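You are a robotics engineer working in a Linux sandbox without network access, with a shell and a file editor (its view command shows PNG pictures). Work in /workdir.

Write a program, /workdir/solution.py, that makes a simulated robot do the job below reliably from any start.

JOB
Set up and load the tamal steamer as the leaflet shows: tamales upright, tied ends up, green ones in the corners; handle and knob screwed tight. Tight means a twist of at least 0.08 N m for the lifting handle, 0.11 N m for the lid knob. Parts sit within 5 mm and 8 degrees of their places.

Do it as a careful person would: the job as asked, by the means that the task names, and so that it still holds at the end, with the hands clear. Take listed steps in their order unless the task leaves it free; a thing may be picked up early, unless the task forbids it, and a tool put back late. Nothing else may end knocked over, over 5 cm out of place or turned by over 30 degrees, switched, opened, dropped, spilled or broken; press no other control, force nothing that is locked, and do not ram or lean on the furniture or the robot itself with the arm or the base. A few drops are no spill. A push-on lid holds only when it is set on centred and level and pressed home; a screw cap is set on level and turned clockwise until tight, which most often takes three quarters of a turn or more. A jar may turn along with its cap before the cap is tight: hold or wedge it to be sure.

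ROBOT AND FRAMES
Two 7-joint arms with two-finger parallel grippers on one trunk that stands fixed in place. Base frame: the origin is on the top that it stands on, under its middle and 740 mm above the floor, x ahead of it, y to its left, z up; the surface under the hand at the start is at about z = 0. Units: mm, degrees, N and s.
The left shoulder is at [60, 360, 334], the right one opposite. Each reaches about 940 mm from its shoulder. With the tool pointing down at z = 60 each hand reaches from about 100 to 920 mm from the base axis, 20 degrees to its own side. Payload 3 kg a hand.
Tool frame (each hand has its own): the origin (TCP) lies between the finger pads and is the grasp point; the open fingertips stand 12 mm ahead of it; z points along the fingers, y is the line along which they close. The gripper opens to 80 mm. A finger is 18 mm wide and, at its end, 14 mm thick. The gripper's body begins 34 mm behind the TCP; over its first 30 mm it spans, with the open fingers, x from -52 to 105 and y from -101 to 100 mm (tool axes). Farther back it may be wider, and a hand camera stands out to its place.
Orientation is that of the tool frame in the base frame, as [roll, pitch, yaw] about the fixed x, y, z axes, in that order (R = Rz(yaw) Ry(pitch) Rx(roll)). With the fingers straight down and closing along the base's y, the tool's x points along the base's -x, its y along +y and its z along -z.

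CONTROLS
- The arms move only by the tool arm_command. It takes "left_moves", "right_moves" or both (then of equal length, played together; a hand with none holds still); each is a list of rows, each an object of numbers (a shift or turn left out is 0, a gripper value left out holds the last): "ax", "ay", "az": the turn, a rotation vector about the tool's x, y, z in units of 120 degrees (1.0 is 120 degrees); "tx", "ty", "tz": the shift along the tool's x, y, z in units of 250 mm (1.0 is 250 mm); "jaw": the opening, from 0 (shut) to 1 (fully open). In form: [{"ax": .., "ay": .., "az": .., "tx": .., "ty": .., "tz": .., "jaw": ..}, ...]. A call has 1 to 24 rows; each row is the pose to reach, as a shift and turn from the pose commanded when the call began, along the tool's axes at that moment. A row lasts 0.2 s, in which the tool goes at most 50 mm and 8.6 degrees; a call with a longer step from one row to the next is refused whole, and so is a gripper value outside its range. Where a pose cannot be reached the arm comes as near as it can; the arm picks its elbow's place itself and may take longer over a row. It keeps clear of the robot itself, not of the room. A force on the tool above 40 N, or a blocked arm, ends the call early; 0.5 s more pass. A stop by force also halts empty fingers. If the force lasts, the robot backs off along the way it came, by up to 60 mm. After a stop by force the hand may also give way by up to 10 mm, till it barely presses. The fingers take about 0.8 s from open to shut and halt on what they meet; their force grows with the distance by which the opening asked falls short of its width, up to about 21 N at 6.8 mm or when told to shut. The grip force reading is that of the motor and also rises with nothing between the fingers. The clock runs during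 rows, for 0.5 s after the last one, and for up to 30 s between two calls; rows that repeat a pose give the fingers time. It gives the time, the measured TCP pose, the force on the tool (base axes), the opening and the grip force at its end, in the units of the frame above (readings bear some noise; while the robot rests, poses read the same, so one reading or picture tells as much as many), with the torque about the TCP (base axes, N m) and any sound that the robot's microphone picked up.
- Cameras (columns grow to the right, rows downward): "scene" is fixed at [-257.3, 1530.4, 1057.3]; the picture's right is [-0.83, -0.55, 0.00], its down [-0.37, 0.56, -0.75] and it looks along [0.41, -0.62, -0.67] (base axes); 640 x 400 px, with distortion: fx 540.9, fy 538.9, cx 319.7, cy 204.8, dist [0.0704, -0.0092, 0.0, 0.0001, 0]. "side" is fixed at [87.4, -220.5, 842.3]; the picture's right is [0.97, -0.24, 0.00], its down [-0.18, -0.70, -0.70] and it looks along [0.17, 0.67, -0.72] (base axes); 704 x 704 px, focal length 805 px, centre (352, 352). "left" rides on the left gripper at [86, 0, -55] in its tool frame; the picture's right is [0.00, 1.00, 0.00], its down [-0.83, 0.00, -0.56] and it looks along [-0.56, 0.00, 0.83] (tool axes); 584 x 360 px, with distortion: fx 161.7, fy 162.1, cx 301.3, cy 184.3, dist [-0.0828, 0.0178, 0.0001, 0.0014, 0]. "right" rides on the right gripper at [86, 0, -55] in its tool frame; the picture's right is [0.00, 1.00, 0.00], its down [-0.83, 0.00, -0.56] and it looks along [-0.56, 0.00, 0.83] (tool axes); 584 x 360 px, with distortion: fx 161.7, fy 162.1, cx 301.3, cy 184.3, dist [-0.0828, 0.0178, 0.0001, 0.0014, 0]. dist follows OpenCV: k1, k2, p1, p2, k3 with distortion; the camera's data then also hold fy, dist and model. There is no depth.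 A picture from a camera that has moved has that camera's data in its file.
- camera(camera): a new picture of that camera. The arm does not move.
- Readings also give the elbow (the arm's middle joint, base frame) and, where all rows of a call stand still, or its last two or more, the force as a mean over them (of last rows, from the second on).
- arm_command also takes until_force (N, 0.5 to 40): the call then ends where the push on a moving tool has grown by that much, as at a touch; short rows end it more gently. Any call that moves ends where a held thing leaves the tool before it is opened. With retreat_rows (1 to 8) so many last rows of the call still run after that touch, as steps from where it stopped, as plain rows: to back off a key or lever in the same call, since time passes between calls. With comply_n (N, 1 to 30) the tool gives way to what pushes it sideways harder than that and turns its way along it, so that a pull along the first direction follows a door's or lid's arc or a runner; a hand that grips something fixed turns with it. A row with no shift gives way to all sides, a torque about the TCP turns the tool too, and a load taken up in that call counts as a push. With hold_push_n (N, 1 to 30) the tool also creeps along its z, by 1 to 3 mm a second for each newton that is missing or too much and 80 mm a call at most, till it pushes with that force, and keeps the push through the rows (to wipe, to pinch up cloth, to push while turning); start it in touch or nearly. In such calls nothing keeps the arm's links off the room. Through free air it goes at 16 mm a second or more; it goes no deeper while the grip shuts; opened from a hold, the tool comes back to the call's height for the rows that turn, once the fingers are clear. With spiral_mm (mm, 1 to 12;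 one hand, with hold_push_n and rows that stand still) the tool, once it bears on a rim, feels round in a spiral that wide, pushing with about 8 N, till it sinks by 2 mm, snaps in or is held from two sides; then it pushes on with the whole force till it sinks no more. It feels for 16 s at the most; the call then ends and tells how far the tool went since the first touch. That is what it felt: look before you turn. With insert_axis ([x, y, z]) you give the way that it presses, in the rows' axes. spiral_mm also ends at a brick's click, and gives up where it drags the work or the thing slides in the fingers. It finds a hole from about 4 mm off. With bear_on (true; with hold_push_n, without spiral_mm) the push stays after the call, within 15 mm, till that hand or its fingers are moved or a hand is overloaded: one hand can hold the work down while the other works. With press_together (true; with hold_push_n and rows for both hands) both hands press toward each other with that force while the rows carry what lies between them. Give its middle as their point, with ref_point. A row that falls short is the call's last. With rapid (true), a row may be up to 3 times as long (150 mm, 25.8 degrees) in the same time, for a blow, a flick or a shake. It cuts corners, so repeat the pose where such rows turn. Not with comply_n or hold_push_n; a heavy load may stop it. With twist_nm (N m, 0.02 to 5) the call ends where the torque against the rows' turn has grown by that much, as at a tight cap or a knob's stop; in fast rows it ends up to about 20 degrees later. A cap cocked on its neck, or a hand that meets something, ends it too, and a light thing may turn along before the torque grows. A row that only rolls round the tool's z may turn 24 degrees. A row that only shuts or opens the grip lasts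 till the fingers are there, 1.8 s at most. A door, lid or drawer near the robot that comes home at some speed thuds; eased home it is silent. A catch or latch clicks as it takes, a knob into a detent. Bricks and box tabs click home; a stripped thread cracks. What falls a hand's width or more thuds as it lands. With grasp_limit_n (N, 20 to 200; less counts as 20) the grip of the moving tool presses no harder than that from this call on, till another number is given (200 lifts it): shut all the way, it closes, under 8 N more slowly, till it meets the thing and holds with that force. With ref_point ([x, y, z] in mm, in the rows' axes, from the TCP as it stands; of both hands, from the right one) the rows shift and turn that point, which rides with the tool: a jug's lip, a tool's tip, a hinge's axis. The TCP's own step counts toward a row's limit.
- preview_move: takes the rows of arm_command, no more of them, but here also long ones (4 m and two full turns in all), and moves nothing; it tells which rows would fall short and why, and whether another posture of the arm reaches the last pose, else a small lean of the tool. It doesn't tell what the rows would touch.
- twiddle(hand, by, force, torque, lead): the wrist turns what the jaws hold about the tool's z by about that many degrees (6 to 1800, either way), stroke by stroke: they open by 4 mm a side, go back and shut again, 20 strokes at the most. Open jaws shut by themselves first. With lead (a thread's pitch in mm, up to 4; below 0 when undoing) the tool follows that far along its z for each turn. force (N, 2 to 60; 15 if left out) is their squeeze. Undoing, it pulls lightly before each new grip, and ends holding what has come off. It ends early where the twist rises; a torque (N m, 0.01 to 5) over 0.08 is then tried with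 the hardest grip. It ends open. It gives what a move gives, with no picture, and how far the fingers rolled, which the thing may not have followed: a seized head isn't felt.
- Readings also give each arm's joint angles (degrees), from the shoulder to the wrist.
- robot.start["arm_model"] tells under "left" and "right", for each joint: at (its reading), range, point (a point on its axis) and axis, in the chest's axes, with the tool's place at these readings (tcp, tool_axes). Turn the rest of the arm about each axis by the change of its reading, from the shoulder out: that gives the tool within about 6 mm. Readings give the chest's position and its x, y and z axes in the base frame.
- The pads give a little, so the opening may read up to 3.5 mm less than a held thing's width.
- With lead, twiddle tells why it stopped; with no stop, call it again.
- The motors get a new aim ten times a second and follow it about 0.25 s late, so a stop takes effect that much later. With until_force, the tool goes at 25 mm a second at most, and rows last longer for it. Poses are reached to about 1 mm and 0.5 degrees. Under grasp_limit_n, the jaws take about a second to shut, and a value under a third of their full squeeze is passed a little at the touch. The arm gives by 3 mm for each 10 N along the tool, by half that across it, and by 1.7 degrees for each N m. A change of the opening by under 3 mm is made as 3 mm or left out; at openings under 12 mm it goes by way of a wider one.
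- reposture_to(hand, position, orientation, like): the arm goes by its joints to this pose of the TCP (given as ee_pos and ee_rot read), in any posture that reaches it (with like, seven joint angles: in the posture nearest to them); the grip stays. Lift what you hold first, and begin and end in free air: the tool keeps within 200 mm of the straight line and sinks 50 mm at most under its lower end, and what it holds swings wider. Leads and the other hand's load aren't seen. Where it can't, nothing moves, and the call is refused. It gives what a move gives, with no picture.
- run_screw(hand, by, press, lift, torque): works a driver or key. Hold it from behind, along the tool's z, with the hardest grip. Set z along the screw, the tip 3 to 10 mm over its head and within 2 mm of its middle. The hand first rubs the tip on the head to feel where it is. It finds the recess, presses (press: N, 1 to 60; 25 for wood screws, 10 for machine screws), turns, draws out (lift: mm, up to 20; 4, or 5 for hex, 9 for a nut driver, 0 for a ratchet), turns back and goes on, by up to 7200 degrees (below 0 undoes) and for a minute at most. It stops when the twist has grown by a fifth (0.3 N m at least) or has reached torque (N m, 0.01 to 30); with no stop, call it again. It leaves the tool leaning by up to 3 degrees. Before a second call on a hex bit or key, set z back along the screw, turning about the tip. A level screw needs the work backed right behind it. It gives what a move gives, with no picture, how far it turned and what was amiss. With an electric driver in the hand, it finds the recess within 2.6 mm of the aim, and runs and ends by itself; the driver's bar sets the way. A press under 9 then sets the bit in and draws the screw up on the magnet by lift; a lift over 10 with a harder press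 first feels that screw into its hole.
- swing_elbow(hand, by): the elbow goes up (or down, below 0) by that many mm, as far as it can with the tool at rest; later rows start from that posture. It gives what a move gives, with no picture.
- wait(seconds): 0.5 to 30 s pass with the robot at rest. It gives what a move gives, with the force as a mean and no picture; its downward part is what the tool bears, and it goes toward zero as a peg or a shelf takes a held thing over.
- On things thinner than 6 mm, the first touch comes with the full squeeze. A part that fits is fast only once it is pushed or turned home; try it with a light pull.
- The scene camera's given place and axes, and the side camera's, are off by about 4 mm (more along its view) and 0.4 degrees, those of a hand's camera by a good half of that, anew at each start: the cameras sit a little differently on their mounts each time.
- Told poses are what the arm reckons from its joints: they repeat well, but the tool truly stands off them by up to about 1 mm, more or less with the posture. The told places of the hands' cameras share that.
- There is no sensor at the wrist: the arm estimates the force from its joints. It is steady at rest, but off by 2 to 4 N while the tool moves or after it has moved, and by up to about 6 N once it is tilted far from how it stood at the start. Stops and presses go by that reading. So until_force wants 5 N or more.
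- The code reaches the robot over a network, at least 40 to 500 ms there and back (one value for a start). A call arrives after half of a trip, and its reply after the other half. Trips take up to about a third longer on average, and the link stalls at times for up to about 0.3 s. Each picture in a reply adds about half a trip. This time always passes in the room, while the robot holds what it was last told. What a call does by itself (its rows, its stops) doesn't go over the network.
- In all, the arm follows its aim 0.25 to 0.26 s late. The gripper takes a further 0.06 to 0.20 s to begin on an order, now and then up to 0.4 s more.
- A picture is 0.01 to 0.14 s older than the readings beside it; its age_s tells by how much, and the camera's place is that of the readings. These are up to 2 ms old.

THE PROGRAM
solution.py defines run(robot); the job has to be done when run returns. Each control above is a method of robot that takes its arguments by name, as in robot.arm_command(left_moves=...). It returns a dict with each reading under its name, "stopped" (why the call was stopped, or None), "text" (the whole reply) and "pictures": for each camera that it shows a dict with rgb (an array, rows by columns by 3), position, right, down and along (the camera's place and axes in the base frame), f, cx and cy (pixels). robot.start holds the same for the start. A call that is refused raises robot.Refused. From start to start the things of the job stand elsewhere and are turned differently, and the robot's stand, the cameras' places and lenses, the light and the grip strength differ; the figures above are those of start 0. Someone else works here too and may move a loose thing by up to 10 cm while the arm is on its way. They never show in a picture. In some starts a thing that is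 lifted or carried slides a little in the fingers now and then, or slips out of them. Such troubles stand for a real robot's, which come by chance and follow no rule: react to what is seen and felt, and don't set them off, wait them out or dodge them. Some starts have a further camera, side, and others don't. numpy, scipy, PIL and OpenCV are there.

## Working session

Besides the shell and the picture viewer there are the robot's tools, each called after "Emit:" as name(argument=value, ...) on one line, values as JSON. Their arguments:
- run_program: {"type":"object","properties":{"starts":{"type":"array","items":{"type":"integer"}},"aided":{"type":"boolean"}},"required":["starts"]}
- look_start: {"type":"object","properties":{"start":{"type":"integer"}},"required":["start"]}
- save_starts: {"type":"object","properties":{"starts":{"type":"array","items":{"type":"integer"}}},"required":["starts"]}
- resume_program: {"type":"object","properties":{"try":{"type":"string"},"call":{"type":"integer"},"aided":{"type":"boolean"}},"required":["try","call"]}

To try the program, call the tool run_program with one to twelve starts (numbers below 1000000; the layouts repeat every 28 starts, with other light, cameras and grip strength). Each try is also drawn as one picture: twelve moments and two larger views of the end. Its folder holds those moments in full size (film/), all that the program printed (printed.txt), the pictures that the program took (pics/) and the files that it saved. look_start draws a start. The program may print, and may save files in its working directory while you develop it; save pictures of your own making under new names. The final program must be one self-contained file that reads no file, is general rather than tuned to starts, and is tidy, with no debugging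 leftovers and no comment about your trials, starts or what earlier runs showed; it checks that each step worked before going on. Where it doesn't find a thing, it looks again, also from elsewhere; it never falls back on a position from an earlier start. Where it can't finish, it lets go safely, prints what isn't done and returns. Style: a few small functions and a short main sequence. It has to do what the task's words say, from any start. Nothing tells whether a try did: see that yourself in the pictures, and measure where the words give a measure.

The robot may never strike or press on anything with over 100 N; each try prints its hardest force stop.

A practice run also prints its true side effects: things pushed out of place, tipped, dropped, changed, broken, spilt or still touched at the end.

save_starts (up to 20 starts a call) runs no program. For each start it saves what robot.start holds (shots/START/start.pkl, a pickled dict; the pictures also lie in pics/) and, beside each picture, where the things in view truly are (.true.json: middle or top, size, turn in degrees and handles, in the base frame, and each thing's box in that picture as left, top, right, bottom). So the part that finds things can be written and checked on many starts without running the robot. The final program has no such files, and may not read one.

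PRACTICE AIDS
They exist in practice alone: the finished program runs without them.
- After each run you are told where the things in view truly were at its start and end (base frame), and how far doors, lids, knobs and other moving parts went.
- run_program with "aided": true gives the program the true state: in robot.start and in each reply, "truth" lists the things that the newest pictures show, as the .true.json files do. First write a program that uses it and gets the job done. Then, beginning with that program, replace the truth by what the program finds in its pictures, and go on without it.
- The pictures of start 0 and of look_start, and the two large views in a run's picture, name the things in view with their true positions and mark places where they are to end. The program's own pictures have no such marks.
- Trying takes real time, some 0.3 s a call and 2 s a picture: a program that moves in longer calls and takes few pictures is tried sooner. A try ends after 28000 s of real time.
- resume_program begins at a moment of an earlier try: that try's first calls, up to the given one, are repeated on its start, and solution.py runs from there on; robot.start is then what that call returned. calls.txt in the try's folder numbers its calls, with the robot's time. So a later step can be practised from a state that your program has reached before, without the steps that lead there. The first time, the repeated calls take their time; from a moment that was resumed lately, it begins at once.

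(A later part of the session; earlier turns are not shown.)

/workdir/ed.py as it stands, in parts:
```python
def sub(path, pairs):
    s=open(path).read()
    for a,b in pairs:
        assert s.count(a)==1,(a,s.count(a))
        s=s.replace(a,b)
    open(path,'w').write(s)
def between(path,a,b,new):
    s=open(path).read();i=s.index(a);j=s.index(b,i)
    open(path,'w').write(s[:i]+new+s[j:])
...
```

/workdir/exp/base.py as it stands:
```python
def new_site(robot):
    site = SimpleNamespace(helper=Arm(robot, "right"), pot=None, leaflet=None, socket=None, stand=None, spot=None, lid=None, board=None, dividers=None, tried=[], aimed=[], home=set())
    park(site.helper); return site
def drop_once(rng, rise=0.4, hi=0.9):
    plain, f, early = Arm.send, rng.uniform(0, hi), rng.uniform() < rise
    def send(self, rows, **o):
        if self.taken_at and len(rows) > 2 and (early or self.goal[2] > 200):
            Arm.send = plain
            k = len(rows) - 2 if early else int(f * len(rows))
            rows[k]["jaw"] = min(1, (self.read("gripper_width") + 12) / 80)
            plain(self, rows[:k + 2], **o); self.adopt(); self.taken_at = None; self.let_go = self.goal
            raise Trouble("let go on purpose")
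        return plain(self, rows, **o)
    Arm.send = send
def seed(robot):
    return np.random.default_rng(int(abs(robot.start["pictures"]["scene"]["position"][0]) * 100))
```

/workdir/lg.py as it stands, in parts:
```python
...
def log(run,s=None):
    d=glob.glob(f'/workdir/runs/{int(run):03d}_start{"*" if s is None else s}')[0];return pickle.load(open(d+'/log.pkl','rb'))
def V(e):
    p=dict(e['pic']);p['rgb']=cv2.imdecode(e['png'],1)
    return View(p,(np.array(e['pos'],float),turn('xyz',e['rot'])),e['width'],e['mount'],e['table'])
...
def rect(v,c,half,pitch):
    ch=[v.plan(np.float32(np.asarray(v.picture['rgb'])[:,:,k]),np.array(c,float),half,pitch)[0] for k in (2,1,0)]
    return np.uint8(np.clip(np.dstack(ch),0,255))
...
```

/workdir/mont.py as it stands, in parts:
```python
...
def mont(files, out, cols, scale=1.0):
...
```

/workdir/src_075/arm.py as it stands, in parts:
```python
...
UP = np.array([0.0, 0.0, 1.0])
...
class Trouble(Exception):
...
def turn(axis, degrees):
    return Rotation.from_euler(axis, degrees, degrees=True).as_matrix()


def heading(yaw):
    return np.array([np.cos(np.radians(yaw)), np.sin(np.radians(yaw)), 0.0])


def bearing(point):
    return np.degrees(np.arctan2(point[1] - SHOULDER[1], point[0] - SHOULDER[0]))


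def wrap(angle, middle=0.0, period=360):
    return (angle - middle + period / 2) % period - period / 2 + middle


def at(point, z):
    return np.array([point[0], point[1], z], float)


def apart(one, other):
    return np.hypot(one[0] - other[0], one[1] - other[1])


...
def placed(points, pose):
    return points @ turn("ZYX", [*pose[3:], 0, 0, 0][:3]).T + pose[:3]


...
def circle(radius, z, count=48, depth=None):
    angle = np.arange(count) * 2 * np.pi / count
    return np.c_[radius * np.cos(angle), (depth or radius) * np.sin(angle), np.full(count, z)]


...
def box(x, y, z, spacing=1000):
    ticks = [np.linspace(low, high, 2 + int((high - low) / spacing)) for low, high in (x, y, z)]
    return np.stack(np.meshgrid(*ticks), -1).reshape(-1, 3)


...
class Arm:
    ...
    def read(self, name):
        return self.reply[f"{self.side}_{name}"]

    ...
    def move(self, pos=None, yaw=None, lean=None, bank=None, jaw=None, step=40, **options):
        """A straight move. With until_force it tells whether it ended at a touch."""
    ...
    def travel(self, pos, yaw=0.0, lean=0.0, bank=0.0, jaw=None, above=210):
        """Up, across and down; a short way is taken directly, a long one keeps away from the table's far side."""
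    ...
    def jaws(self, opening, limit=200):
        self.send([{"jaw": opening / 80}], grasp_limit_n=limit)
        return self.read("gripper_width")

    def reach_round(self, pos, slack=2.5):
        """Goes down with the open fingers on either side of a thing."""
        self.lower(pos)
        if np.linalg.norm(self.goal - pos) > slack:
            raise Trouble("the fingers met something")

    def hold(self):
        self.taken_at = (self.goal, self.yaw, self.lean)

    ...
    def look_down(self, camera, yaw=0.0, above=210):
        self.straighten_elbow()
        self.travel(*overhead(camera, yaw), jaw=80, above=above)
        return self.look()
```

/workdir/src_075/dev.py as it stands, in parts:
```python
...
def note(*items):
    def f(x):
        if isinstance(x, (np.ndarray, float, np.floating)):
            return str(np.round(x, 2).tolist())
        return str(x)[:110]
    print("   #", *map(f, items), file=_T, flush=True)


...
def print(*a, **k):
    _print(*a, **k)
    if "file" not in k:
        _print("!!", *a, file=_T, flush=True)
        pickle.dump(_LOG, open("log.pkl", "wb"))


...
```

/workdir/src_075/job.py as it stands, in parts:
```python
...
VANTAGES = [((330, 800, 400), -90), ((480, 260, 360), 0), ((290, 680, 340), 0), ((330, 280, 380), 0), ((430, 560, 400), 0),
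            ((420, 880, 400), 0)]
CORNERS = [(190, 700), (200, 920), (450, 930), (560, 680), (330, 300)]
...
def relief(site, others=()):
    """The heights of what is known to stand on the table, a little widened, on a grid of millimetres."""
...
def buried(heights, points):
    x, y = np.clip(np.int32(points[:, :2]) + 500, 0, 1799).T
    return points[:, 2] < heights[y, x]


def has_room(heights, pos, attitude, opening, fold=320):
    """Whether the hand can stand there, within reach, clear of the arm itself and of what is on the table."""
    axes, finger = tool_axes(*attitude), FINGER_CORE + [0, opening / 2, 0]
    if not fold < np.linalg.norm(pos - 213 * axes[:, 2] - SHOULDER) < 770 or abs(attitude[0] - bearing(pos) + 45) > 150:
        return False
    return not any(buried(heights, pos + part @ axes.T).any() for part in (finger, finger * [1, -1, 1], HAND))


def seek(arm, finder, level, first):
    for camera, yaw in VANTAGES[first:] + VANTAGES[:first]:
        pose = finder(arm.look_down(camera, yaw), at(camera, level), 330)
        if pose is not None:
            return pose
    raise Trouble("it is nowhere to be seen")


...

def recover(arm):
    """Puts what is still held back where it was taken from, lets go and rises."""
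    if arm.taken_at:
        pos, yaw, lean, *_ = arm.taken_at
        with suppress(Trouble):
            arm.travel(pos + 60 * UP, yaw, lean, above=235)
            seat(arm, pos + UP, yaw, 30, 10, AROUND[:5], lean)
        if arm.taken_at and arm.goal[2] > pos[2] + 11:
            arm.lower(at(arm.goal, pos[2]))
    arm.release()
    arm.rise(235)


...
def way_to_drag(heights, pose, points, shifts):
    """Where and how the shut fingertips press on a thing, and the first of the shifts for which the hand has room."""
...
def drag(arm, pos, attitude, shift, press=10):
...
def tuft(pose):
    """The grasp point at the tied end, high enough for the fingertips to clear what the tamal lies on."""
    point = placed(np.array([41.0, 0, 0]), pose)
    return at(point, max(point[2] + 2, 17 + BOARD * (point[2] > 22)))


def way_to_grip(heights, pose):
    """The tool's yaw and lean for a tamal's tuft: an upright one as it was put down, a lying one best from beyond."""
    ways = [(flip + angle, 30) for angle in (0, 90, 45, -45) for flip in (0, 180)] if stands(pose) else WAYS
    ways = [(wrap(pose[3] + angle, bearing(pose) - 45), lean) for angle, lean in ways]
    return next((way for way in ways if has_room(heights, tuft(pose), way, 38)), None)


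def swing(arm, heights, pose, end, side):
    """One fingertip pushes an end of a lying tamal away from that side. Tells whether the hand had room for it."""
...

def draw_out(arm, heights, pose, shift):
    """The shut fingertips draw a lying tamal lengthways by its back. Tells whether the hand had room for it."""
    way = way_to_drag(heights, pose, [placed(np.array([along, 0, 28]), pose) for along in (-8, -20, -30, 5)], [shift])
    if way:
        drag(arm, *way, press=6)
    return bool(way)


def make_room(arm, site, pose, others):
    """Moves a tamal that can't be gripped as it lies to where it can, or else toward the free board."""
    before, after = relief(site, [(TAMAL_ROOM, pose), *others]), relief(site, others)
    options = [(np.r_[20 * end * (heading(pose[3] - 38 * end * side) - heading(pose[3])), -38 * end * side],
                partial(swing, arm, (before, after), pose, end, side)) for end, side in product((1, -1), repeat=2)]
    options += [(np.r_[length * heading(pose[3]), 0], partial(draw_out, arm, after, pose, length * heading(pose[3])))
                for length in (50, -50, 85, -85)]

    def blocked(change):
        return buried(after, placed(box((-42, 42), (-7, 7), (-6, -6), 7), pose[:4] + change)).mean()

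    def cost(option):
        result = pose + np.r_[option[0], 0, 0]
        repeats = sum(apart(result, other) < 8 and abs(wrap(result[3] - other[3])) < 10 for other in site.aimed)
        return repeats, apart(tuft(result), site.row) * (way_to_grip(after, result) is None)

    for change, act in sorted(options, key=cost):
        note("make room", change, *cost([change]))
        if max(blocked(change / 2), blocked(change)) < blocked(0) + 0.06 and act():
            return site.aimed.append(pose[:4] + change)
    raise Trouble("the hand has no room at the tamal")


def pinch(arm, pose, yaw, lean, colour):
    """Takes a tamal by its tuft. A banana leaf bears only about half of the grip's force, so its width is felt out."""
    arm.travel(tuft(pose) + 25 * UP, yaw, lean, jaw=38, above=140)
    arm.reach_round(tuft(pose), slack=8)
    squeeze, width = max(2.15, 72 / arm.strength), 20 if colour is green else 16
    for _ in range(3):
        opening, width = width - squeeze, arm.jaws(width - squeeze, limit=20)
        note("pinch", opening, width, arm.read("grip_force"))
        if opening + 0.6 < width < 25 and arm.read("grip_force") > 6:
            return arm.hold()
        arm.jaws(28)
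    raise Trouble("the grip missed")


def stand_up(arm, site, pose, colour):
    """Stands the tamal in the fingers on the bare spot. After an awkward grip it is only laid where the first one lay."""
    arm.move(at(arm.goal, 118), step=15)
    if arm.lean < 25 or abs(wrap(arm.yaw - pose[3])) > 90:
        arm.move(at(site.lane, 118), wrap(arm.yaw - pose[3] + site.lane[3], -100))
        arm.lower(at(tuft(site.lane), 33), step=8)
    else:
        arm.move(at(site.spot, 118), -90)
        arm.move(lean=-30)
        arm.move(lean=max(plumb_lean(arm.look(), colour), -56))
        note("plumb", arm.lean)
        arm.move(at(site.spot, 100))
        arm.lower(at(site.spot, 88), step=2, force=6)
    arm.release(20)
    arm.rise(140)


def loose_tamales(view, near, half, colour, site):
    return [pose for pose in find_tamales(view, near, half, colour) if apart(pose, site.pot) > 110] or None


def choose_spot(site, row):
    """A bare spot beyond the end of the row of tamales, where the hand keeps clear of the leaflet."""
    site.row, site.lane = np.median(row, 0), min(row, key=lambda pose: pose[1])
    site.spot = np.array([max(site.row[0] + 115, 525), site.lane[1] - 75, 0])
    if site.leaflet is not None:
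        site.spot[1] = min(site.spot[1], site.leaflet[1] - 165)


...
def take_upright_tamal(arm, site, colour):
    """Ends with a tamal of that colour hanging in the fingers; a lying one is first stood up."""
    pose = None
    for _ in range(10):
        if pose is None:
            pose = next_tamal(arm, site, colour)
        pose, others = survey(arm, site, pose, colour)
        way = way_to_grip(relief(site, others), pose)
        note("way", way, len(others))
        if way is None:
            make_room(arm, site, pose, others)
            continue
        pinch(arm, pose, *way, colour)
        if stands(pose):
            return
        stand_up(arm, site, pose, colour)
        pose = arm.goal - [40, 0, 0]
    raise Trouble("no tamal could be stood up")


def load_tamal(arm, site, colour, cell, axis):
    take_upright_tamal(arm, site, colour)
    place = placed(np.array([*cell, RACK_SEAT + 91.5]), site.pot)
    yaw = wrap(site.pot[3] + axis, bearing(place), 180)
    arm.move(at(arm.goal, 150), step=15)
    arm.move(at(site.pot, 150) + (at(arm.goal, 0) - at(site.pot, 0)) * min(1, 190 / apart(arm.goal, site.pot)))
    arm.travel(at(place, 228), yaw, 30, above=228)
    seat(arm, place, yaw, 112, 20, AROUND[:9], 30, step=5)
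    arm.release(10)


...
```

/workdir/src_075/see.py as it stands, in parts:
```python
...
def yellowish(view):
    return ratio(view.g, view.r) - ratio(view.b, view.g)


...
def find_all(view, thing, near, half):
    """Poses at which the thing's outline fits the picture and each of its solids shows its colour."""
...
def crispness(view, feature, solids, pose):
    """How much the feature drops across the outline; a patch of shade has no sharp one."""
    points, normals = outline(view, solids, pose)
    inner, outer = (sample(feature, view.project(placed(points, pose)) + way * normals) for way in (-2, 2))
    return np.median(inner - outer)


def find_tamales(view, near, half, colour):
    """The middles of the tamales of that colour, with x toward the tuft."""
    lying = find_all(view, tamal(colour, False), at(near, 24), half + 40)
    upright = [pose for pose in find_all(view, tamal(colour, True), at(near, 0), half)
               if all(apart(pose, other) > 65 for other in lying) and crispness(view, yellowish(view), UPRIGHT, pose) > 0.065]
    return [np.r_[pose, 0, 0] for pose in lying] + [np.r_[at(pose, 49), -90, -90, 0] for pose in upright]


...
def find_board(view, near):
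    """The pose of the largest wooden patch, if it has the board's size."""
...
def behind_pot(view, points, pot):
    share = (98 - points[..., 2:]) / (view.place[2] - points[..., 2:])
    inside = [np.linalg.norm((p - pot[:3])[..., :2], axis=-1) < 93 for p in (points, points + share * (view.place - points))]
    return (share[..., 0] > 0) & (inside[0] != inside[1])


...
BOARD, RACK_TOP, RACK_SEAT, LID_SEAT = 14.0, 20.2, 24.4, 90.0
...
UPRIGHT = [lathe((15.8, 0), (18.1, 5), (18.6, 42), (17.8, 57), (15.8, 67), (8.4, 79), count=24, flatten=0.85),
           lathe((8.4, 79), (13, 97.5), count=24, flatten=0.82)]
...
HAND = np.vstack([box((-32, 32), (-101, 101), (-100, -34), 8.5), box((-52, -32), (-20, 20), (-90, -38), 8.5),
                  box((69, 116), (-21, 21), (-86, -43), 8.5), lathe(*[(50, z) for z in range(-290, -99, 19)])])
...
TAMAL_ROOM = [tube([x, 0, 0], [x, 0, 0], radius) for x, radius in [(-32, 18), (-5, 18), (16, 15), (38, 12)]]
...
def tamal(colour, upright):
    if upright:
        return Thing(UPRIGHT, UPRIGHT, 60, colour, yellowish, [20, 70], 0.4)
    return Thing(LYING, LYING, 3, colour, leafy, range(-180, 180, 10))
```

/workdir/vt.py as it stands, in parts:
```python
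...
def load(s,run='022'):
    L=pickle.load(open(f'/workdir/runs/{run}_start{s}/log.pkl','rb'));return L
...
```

View /workdir/v/a.png

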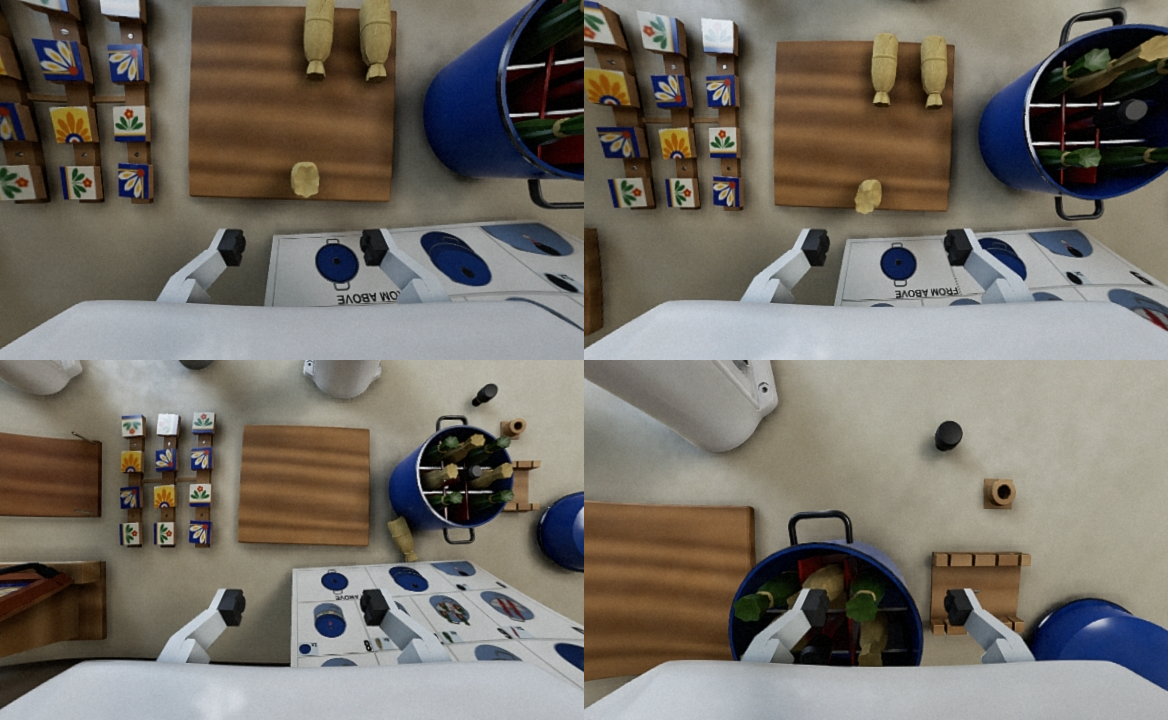

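```bash
cd /workdir && cat ed.py && cat > /tmp/p.py <<'E'
from ed import *
sub(S,[('''    upright = [pose for pose in find_all(view, tamal(colour, True), at(near, 0), half)
               if all(apart(pose, other) > 65 for other in lying) and crispness(view, yellowish(view), UPRIGHT, pose) > 0.065]
    return [np.r_[pose, 0, 0] for pose in lying] + [np.r_[at(pose, 49), -90, -90, 0] for pose in upright]
''','''    upright = []
    for pose in [pose for level in (0, BOARD) for pose in find_all(view, tamal(colour, True), at(near, level), half)]:
        alone = all(apart(pose, other) > 65 for other in lying) and all(apart(pose, other) > 30 for other in upright)
        upright += [pose] * int(alone and crispness(view, yellowish(view), UPRIGHT, pose) > 0.065)
    return [np.r_[pose, 0, 0] for pose in lying] + [np.r_[pose[:3] + 49 * UP, -90, -90, 0] for pose in upright]
''')])
sub(J,[('''            ((420, 880, 400), 0)]''','''            ((420, 880, 400), 0), ((580, 100, 330), -90), ((360, 380, 340), -90)]'''),
('''        pose = finder(arm.look_down(camera, yaw), at(camera, level), 330)''',
 '''        pose = finder(arm.look_down(camera + np.random.uniform(-12, 12, 3), yaw), at(camera, level), 330)'''),
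('''    return [pose for pose in find_tamales(view, near, half, colour) if apart(pose, site.pot) > 110] or None''',
 '''    found = find_tamales(view, near, half, colour)
    return [pose for pose in found if apart(pose, site.pot) > 104 and not behind_pot(view, pose[:3], site.pot)] or None'''),
('''    arm.move(at(site.pot, 150) + (at(arm.goal, 0) - at(site.pot, 0)) * min(1, 190 / apart(arm.goal, site.pot)))
''','''    arm.move(at(site.pot, 150) + 200 * heading(-80), yaw)
'''),
])
between(J,'def pinch(','def stand_up(','''def pinch(arm, pose, yaw, lean, width):
    """Takes a tamal by its tuft. A banana leaf bears only about half of the grip's force, so the jaws feel their way in from that width."""
    arm.travel(tuft(pose) + 25 * UP, yaw, lean, jaw=38, above=140)
    arm.reach_round(tuft(pose), slack=8)
    squeeze = max(2.15, 72 / arm.strength)
    opening = width - squeeze
    while opening > 9 and arm.jaws(opening, limit=20) < 27:
        force = arm.read("grip_force")
        note("pinch", opening, arm.read("gripper_width"), force)
        if force > 6:
            return arm.hold()
        arm.jaws(opening + 3.5)
        opening -= squeeze * max(0.3, 1 - force / (0.45 * arm.strength))
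    raise Trouble("the grip missed")


''')
sub(J,[('pinch(arm, pose, *way, colour)','pinch(arm, pose, *way, 16 if colour is corn else 26 if site.upset else 20)'),
('''                recover(arm)
            if site.dividers is not None''','''                site.upset = True
                recover(arm)
            if site.dividers is not None'''),
('board=None, dividers=None, tried=[]','board=None, dividers=None, upset=False, tried=[]')])
E
PYTHONPATH=. python3 /tmp/p.py; sed -i 's/dividers=None, tried/dividers=None, upset=False, tried/' exp/base.py; cat exp/e26.py; grep -h "# leaflet" runs/075*/trace.txt | tr -d '\n#' ; grep "# pot" runs/075_start139/trace.txt | tail -1; grep -m1 "# mount" runs/075_start139/trace.txt
```

```text
def sub(path, pairs):
    s=open(path).read()
    for a,b in pairs:
        assert s.count(a)==1,(a,s.count(a))
        s=s.replace(a,b)
    open(path,'w').write(s)
def between(path,a,b,new):
    s=open(path).read();i=s.index(a);j=s.index(b,i)
    open(path,'w').write(s[:i]+new+s[j:])
A,S,J='src/arm.py','src/see.py','src/job.py'
def _run(robot):
    arm = Arm(robot, "left"); site = SimpleNamespace(helper=None, pot=np.array([310,569.7,0,-3.1]), leaflet=np.array([554.3,376.9,0]), socket=None, stand=np.array([338.7,785.8,0,-.1]), spot=np.array([525.,86,0]), lid=None, board=None, dividers={}, tried=[], aimed=[], home=set())
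    site.row=np.array([394,258,24,-15,0,0.]); site.lane=np.array([366.4,160.6,24,-11.5,0,0])
    arm.mount=np.array([0.382,2.634,1.019,0.0518,-0.090,0.058]); arm.table=np.array([194.,191,176]); arm.strength=25.7
    for k in (12,): print(attempt(arm, site, *STEPS[k]))
    leaflet [547.7, 366.68, 0.0]    leaflet [501.42, 348.11, 0.0]    leaflet [552.05, 355.75, 0.0]    leaflet [493.75, 261.05, 0.0]    leaflet [548.64, 358.75, 0.0]    leaflet [526.58, 378.26, 0.0]    leaflet [530.09, 303.27, 0.0]    leaflet [538.45, 233.69, 0.0]    leaflet [547.79, 336.24, 0.0]    leaflet [525.56, 206.73, 0.0]    leaflet [552.04, 328.4, 0.0]    leaflet [493.76, 349.66, 0.0]   # pot None
   # mount [-0.79, 0.22, -1.25, 0.0, -0.12, -0.09] 0.05
```

```bash
cd /workdir && cat > /tmp/p.py <<'E'
from ed import *
sub(J,[('''    arm.move(at(site.pot, 150) + 200 * heading(-80), yaw)
''','''    arm.move(np.array([385, site.pot[1] - 180, 150]), yaw)
''')])
E
PYTHONPATH=. python3 /tmp/p.py; cat > mksites.py <<'E'
from lg import *
import re
out=[]
for d in sorted(glob.glob('runs/075_start*')+glob.glob('runs/070_start*')):
    t=open(d+'/trace.txt').read();L=pickle.load(open(d+'/log.pkl','rb'))
    pot=np.array(eval(re.findall(r'# pot (\[.*\])',t)[0]));lf=np.array(eval(re.findall(r'# leaflet (\[.*\])',t)[0]))
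    e=[e for e in L if e['step']=='a green tamal']
    if not e: continue
    v=V(e[0]);row=find_tamales(v,np.array([480,260,14.]),330,green);row=[p for p in row if apart(p,pot)>110]
    s=SimpleNamespace(pot=pot,leaflet=lf,stand=np.array([340,785,0,0.]),lid=None,socket=np.array([195,780,0,0.]),dividers={},aimed=[])
    choose_spot(s,row);s.board=find_board(v,s.row);print(d[-3:],np.round(pot),np.round(lf),None if s.board is None else np.round(s.board),np.round(s.spot));out.append(s)
pickle.dump(out,open('sites.pkl','wb'))
E
python3 mksites.py; nproc
```

```text
124 [364. 573.   0.   0.] [557. 324.   0.] [338. 266.   0. -16.] [525.  75.   0.]
125 [337. 542.   0.  -2.] [505. 320.   0.] [295. 274.   0.  -9.] [525.  87.   0.]
126 [306. 540.   0.   0.] [516. 386.   0.] [333. 259.   0.   0.] [525.  79.   0.]
127 [352. 547.   0.  -6.] [518. 388.   0.] [282. 261.   0.  -8.] [525.  74.   0.]
128 [341. 547.   0.   4.] [555. 322.   0.] [320. 254.   0.  12.] [525.  90.   0.]
129 [338. 530.   0.  -4.] [540. 326.   0.] [334. 247.   0.  -5.] [525.  61.   0.]
130 [306. 556.   0.   8.] [532. 355.   0.] [320. 272.   0.  -4.] [525.  88.   0.]
131 [298. 584.   0.   4.] [514. 346.   0.] [332. 285.   0.  -4.] [525. 102.   0.]
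132 [307. 555.   0.  10.] [528. 291.   0.] [323. 250.   0.   3.] [525.  75.   0.]
133 [290. 536.   0.   1.] [556. 347.   0.] [351. 261.   0.   5.] [525.  87.   0.]
134 [286. 547.   0.  -1.] [522. 367.   0.] [314. 284.   0.   2.] [525. 107.   0.]
135 [309. 566.   0.  -2.] [554. 377.   0.] [332. 279.   0. -15.] [525.  84.   0.]
136 [318. 560.   0.  -3.] [548. 367.   0.] [321. 256.   0. -13.] [525.  66.   0.]
137 [299. 565.   0.  -4.] [501. 348.   0.] [285. 253.   0. -10.] [525.  64.   0.]
138 [303. 562.   0.  -5.] [552. 356.   0.] [325. 264.   0.   3.] [525.  88.   0.]
139 [335. 549.   0.  -1.] [494. 261.   0.] [285. 280.   0.  -4.] [525.  96.   0.]
140 [358. 551.   0. -11.] [549. 359.   0.] [315. 262.   0.   0.] [525.  84.   0.]
141 [336. 556.   0.   1.] [527. 378.   0.] [331. 269.   0.  -8.] [525.  81.   0.]
142 [303. 571.   0.  -3.] [530. 303.   0.] [315. 299.   0.   3.] [525. 124.   0.]
143 [356. 554.   0.   2.] [538. 234.   0.] [348. 268.   0.  -1.] [525.  69.   0.]
144 [297. 534.   0.   2.] [548. 336.   0.] [324. 252.   0. -11.] [525.  62.   0.]
146 [353. 586.   0.  -0.] [552. 328.   0.] [319. 261.   0. -23.] [525.  68.   0.]
147 [299. 550.   0.   1.] [494. 350.   0.] [296. 272.   0.   3.] [525.  98.   0.]
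2
```

```bash
cd /workdir && cat > cov.py <<'E'
from lg import *
import time
sites=pickle.load(open('sites.pkl','rb'))
def samples(n,seed=0,near=230):
    rng=np.random.default_rng(seed)
    while n:
        s=sites[rng.integers(len(sites))];h=relief(s)
        for _ in range(60):
            p=np.r_[rng.uniform(130,640),rng.uniform(250,720),14,rng.uniform(-180,180),0,0]
            if not 100<apart(p,s.pot)<near: continue
            b=placed(np.array([[-49,0,0],[0,0,0],[49,0,0.]]),p); loc=(b-s.board[:3])@turn('z',s.board[3]); on=(abs(loc[:,0])<131)&(abs(loc[:,1])<141)
            if on[1]: p[2]=28
            body=placed(box((-46,46),(-13,13),(0,0),6),p)
            if buried(h,body+[0,0,6*(not on.any())+6*on[1]]).any() or (np.hypot(*(body-s.pot[:3])[:,:2].T)<92).any(): continue
            if not on[1] and buried(h,body).any(): continue
            n-=1; yield s,h,p; break
if __name__=='__main__':
    res=[];t=time.time()
    for s,h,p in samples(300):
        g0=way_to_grip(h,p) is not None
        g1=g0 or any(has_room(h,tuft(p),(wrap(p[3]+a+sk,bearing(p)-45),l,b),38) for a in (0,180) for sk in (0,15,-15,30,-30) for l in (0,15,30,45,-15) for b in (0,15,-15))
        pts=[placed(np.array([a,0,28]),p) for a in (-8,-20,-35,10)]
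        d=g0 or any(has_room(h,q,(y,l,b),0) for q in pts for l in (0,15,30,45) for b in (0,15,-15,30,-30) for y in wrap(np.arange(0,360,15),bearing(p)-45))
        res.append((*p[:2],*(p[:2]-s.pot[:2]),p[3],g0,g1,d,p[2]))
    r=np.array(res);print(time.time()-t,r[:,5:8].mean(0),(r[:,6]+r[:,7]>0).mean())
    im=np.full((600,600,3),255,np.uint8);cv2.circle(im,(300,300),93,(200,0,0),1)
    for x,y,dx,dy,yaw,g0,g1,d,z in r:
        c=(0,170,0) if g0 else (200,160,0) if g1 else (0,160,255) if d else (0,0,255)
        a=np.array([300+dx,300-dy]);u=12*heading(-yaw)[:2];cv2.arrowedLine(im,tuple(np.int32(a-u)),tuple(np.int32(a+u)),c,1,tipLength=.3)
    cv2.imwrite('v/a.png',im)
E
python3 cov.py
```

```text
10.384609937667847 [0.33 0.54 0.95] 0.9533333333333334
```

View /workdir/v/a.png

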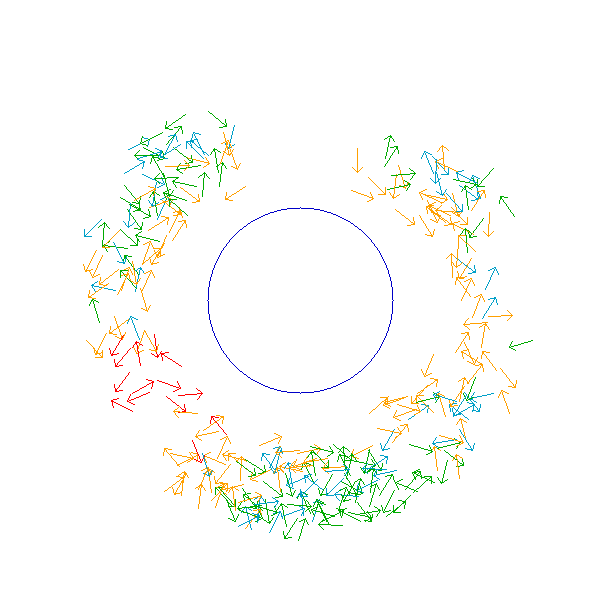

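```bash
cd /workdir && cat > /tmp/p.py <<'E'
from ed import *
between(J,'def draw_out(','def pinch(','''def make_room(arm, site, pose, others):
    """Swings or drags a tamal that can't be gripped as it lies to where it can, or else nearer to such a place."""
    before, after = relief(site, [(TAMAL_ROOM, pose), *others]), relief(site, others)
    underside = placed(box((-44, 44), (-9, 9), (-6, -6), 6), pose[:4])

    def blocked(shift):
        return max(buried(after, underside + share * shift).mean() for share in (0.35, 0.7, 1)) - buried(after, underside).mean()

    def cost(shift):
        repeats = sum(apart(pose[:3] + shift, other) < 15 for other in site.aimed)
        return min((apart(shift, goal) for goal in goals), default=0) + np.linalg.norm(shift) / 4 + 400 * blocked(shift) + 60 * repeats

    for end, side in product((1, -1), repeat=2):
        swung = pose + np.r_[20 * end * (heading(pose[3] - 38 * end * side) - heading(pose[3])), -38 * end * side, 0, 0]
        free = buried(after, placed(box((-42, 42), (-7, 7), (-6, -6), 7), swung[:4])).mean() < 0.06
        if free and way_to_grip(after, swung) and all(apart(pose, other) > 15 for other in site.aimed) and swing(arm, (before, after), pose, end, side):
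            return site.aimed.append(pose)
    shifts = box((-200, 200), (-200, 200), (0, 0), 20.1)[::2]
    goals = [shift for shift in shifts if not buried(after, underside + shift).any() and way_to_grip(after, pose + np.r_[shift, 0, 0, 0])]
    shifts = sorted((shift for shift in shifts if 25 < np.linalg.norm(shift) < 110), key=cost)
    way = way_to_drag(after, pose, [placed(np.array([along, 0, 28]), pose) for along in (-8, -20, -32, 8)], shifts)
    if way is None:
        raise Trouble("the hand has no room at the tamal")
    note("drag", way[2], cost(way[2]))
    site.aimed += [pose, pose[:3] + way[2]]
    drag(arm, *way, press=6)


''')
sub(J,[('finger * [1, -1, 1], HAND))','finger * [1, -1, 1], HAND[::13], HAND))')])
E
PYTHONPATH=. python3 /tmp/p.py; cat > cov2.py <<'E'
from cov import *
import lg
G=lg.make_room.__globals__;G['note']=lambda *a:None
class M:
    goal=np.zeros(3)
    def __getattr__(s,n): return lambda *a,**k:None
_sw=G['swing']
def sim(s,p):
    s.aimed=[];path=[p.copy()]
    def sw(arm,h,pose,end,side):
        ok=_sw(M(),h,pose,end,side)
        if ok: p[:4]+=np.r_[20*end*(heading(p[3]-38*end*side)-heading(p[3])),-38*end*side]
        return ok
    def dr(arm,pos,att,shift,press):
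        h=relief(s);b=lambda q:buried(h,placed(box((-44,44),(-9,9),(-6,-6),6),q)).mean()
        b0=b(p[:4])
        for k in range(10):
            q=p[:4]+np.r_[shift/10,0]
            if b(q)>b0+0.1: break
            p[:4]=q
    G['swing'],G['drag']=sw,dr
    for n in range(7):
        if way_to_grip(relief(s),p): return n,path
        try: make_room(M(),s,p.copy(),[])
        except Trouble: return -1,path
        path.append(p.copy())
    return -2,path
if __name__=='__main__':
    t=time.time();R=[];im=np.full((800,800,3),255,np.uint8);cv2.circle(im,(400,400),93,(200,0,0),1)
    for s,h,p in samples(int(sys.argv[1]),1,200):
        n,path=sim(s,p);R.append(n)
        P=[np.int32([400+q[0]-s.pot[0],400-q[1]+s.pot[1]]) for q in path];c=(0,0,255) if n==-1 else (200,0,200) if n==-2 else (0,170,0)
        if n:
            u=np.int32(12*heading(-path[0][3])[:2]);cv2.arrowedLine(im,tuple(P[0]-u),tuple(P[0]+u),c,2,tipLength=.3);cv2.polylines(im,[np.array(P)],False,c,1)
    print(time.time()-t,dict(zip(*[x.tolist() for x in np.unique(R,return_counts=True)])));cv2.imwrite('v/a.png',im)
E
timeout 550 python3 cov2.py 120
```

```text
35.54874014854431 {-2: 2, -1: 18, 0: 27, 1: 69, 2: 1, 3: 2, 4: 1}
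```

View /workdir/v/a.png

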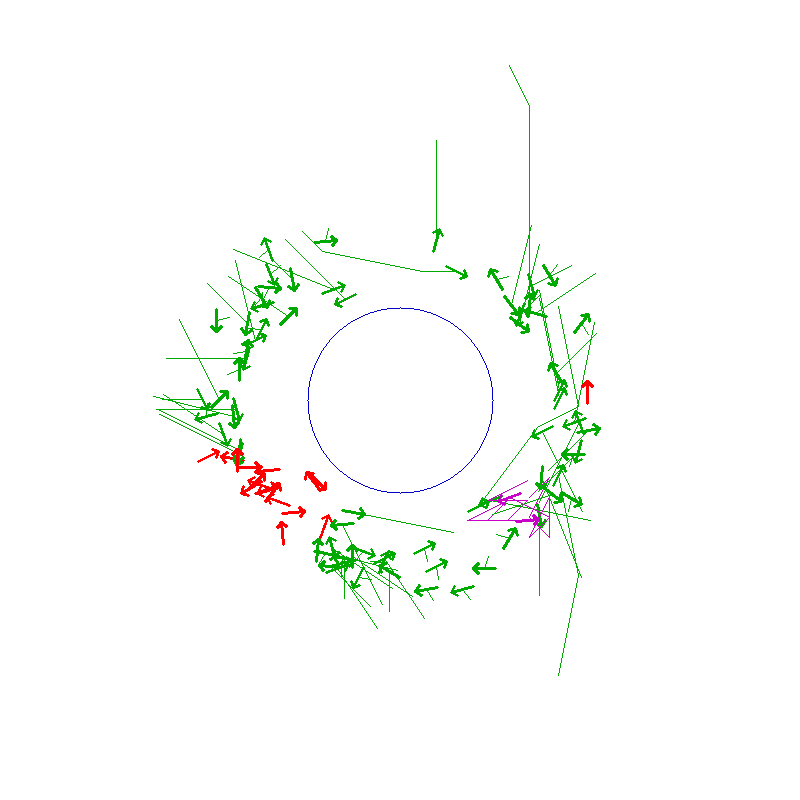

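```bash
cd /workdir && cat > /tmp/p.py <<'E'
from ed import *
between(J,'def make_room(','def pinch(','''def make_room(arm, site, pose, others):
    """Swings or drags a tamal that can't be gripped as it lies to where it can, or else nearer to such a place."""
    before, after = relief(site, [(TAMAL_ROOM, pose), *others]), relief(site, others)

    def blocked(change):
        return buried(after, placed(box((-43, 43), (-8, 8), (-6, -6), 6), pose[:4] + change)).mean()

    def cost(change):
        result = pose + np.r_[change, 0, 0]
        repeats = sum(apart(result, other) < 15 and abs(wrap(result[3] - other[3])) < 15 for other in site.aimed)
        detour = 0 if way_to_grip(after, result) else min((apart(change, goal) for goal in goals), default=0) + 15
        return detour + apart(change, (0, 0)) / 4 + 400 * (max(blocked(share * change) for share in (0.35, 0.7, 1)) - blocked(0)) + 60 * repeats

    shifts = np.pad(box((-200, 200), (-200, 200), (0, 0), 20.1)[::2], [(0, 0), (0, 1)])
    goals = [shift for shift in shifts if blocked(shift) == 0 and way_to_grip(after, pose + np.r_[shift, 0, 0])]
    shifts = [shift[:3] for shift in sorted((shift for shift in shifts if 25 < np.linalg.norm(shift) < 110), key=cost)]
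    way = way_to_drag(after, pose, [placed(np.array([along, 0, 28]), pose) for along in (-8, -20, -32, 8)], shifts)
    moves = [(np.r_[20 * end * (heading(pose[3] - 38 * end * side) - heading(pose[3])), -38 * end * side],
              partial(swing, arm, (before, after), pose, end, side)) for end, side in product((1, -1), repeat=2)]
    moves += [(np.r_[way[2], 0], partial(drag, arm, *way, press=6))] if way else []
    for change, act in sorted(moves, key=lambda move: cost(move[0])):
        note("make room", change, cost(change))
        if blocked(change) < blocked(0) + 0.25 and act() is not False:
            return site.aimed.extend([pose, pose[:4] + change])
    raise Trouble("the hand has no room at the tamal")


''')
E
PYTHONPATH=. python3 /tmp/p.py; timeout 550 python3 cov2.py 240; python3 - <<'E'
from cov2 import *
s=[s for s in sites if abs(s.pot[0]-356)<1][0]
for p in ([482,469,14,65,0,0],[469,488,14,24,0,0]):
    n,path=sim(s,np.array(p,float));print(n,np.round(path)[:,[0,1,3]].tolist())
E
```

```text
172.20767426490784 {-1: 26, 0: 53, 1: 147, 2: 8, 3: 2, 4: 1, 6: 3}
4 [[482.0, 469.0, 65.0], [495.0, 468.0, 103.0], [495.0, 498.0, 103.0], [495.0, 598.0, 103.0], [475.0, 658.0, 103.0]]
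-2 [[469.0, 488.0, 24.0], [449.0, 468.0, 24.0], [429.0, 448.0, 24.0], [389.0, 448.0, 24.0], [449.0, 448.0, 24.0], [429.0, 468.0, 24.0], [409.0, 448.0, 24.0], [469.0, 448.0, 24.0]]
```

```bash
cd /workdir && cat > o2.py <<'E'
from lg import *
import re
ims=[]
for s in range(1,7):
    t=open(f'runs/074_start{s}/trace.txt').read();L=log(74,s)
    for m in re.finditer(r'!! Trouble with a (\w+) tamal: (let go on purpose|it slipped)(?:.*\n)*?   look (\d+)',t):
        e=L[int(m[3])];v=V(e);pot=np.array([x for x in e['truth'] if 'pot' in x['name']][0]['centre'])
        T=[x for x in e['truth'] if 'tamal' in x['name'] and 'pot' not in x['name'] and apart(x['centre'],pot)<120 and x['centre'][2]>78]
        if not T: continue
        col=dict(green=green,corn=corn)[m[1]]
        print(s,m[3],m[1],[(np.round(x['centre']).tolist(),x.get('yaw'),x.get('tilt')) for x in T])
        for z in (88,100,115): print('   ',z,[np.round(p).tolist() for p in find_all(v,tamal(col,False),at(pot,z),100)])
        ims.append(rect(v,at(pot,98),120,0.6))
mont(ims,'v/a.png',3)
E
python3 o2.py
```

```text
1 72 green [([270.0, 529.0, 104.0], -11.0, 56)]
    88 [[269.0, 526.0, 88.0, 165.0], [268.0, 575.0, 88.0, -119.0]]
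    100 [[265.0, 530.0, 100.0, 162.0]]
    115 [[274.0, 531.0, 115.0, 163.0]]
2 40 green [([233.0, 577.0, 100.0], -116.0, 52)]
    88 [[220.0, 576.0, 88.0, -179.0]]
    100 [[229.0, 577.0, 100.0, -180.0]]
    115 [[239.0, 576.0, 115.0, -182.0]]
2 68 green [([233.0, 577.0, 100.0], -115.0, 52)]
    88 [[222.0, 577.0, 88.0, -183.0]]
    100 [[230.0, 576.0, 100.0, 176.0]]
    115 [[238.0, 575.0, 115.0, 175.0]]
4 65 green [([248.0, 504.0, 94.0], -156.0, 85)]
    88 [[246.0, 504.0, 88.0, 120.0]]
    100 [[249.0, 507.0, 100.0, 121.0]]
    115 [[255.0, 508.0, 115.0, 122.0]]
5 38 green [([364.0, 517.0, 92.0], -70.0, 90)]
    88 [[364.0, 516.0, 88.0, 20.0]]
    100 [[363.0, 520.0, 100.0, 19.0]]
    115 []
5 62 green [([364.0, 517.0, 92.0], -70.0, 90)]
    88 [[364.0, 516.0, 88.0, 20.0]]
    100 [[363.0, 520.0, 100.0, 19.0]]
    115 []
5 106 corn [([364.0, 517.0, 92.0], -70.0, 90)]
    88 []
    100 []
    115 []
5 130 corn [([364.0, 517.0, 92.0], -70.0, 90)]
    88 []
    100 []
    115 []
```

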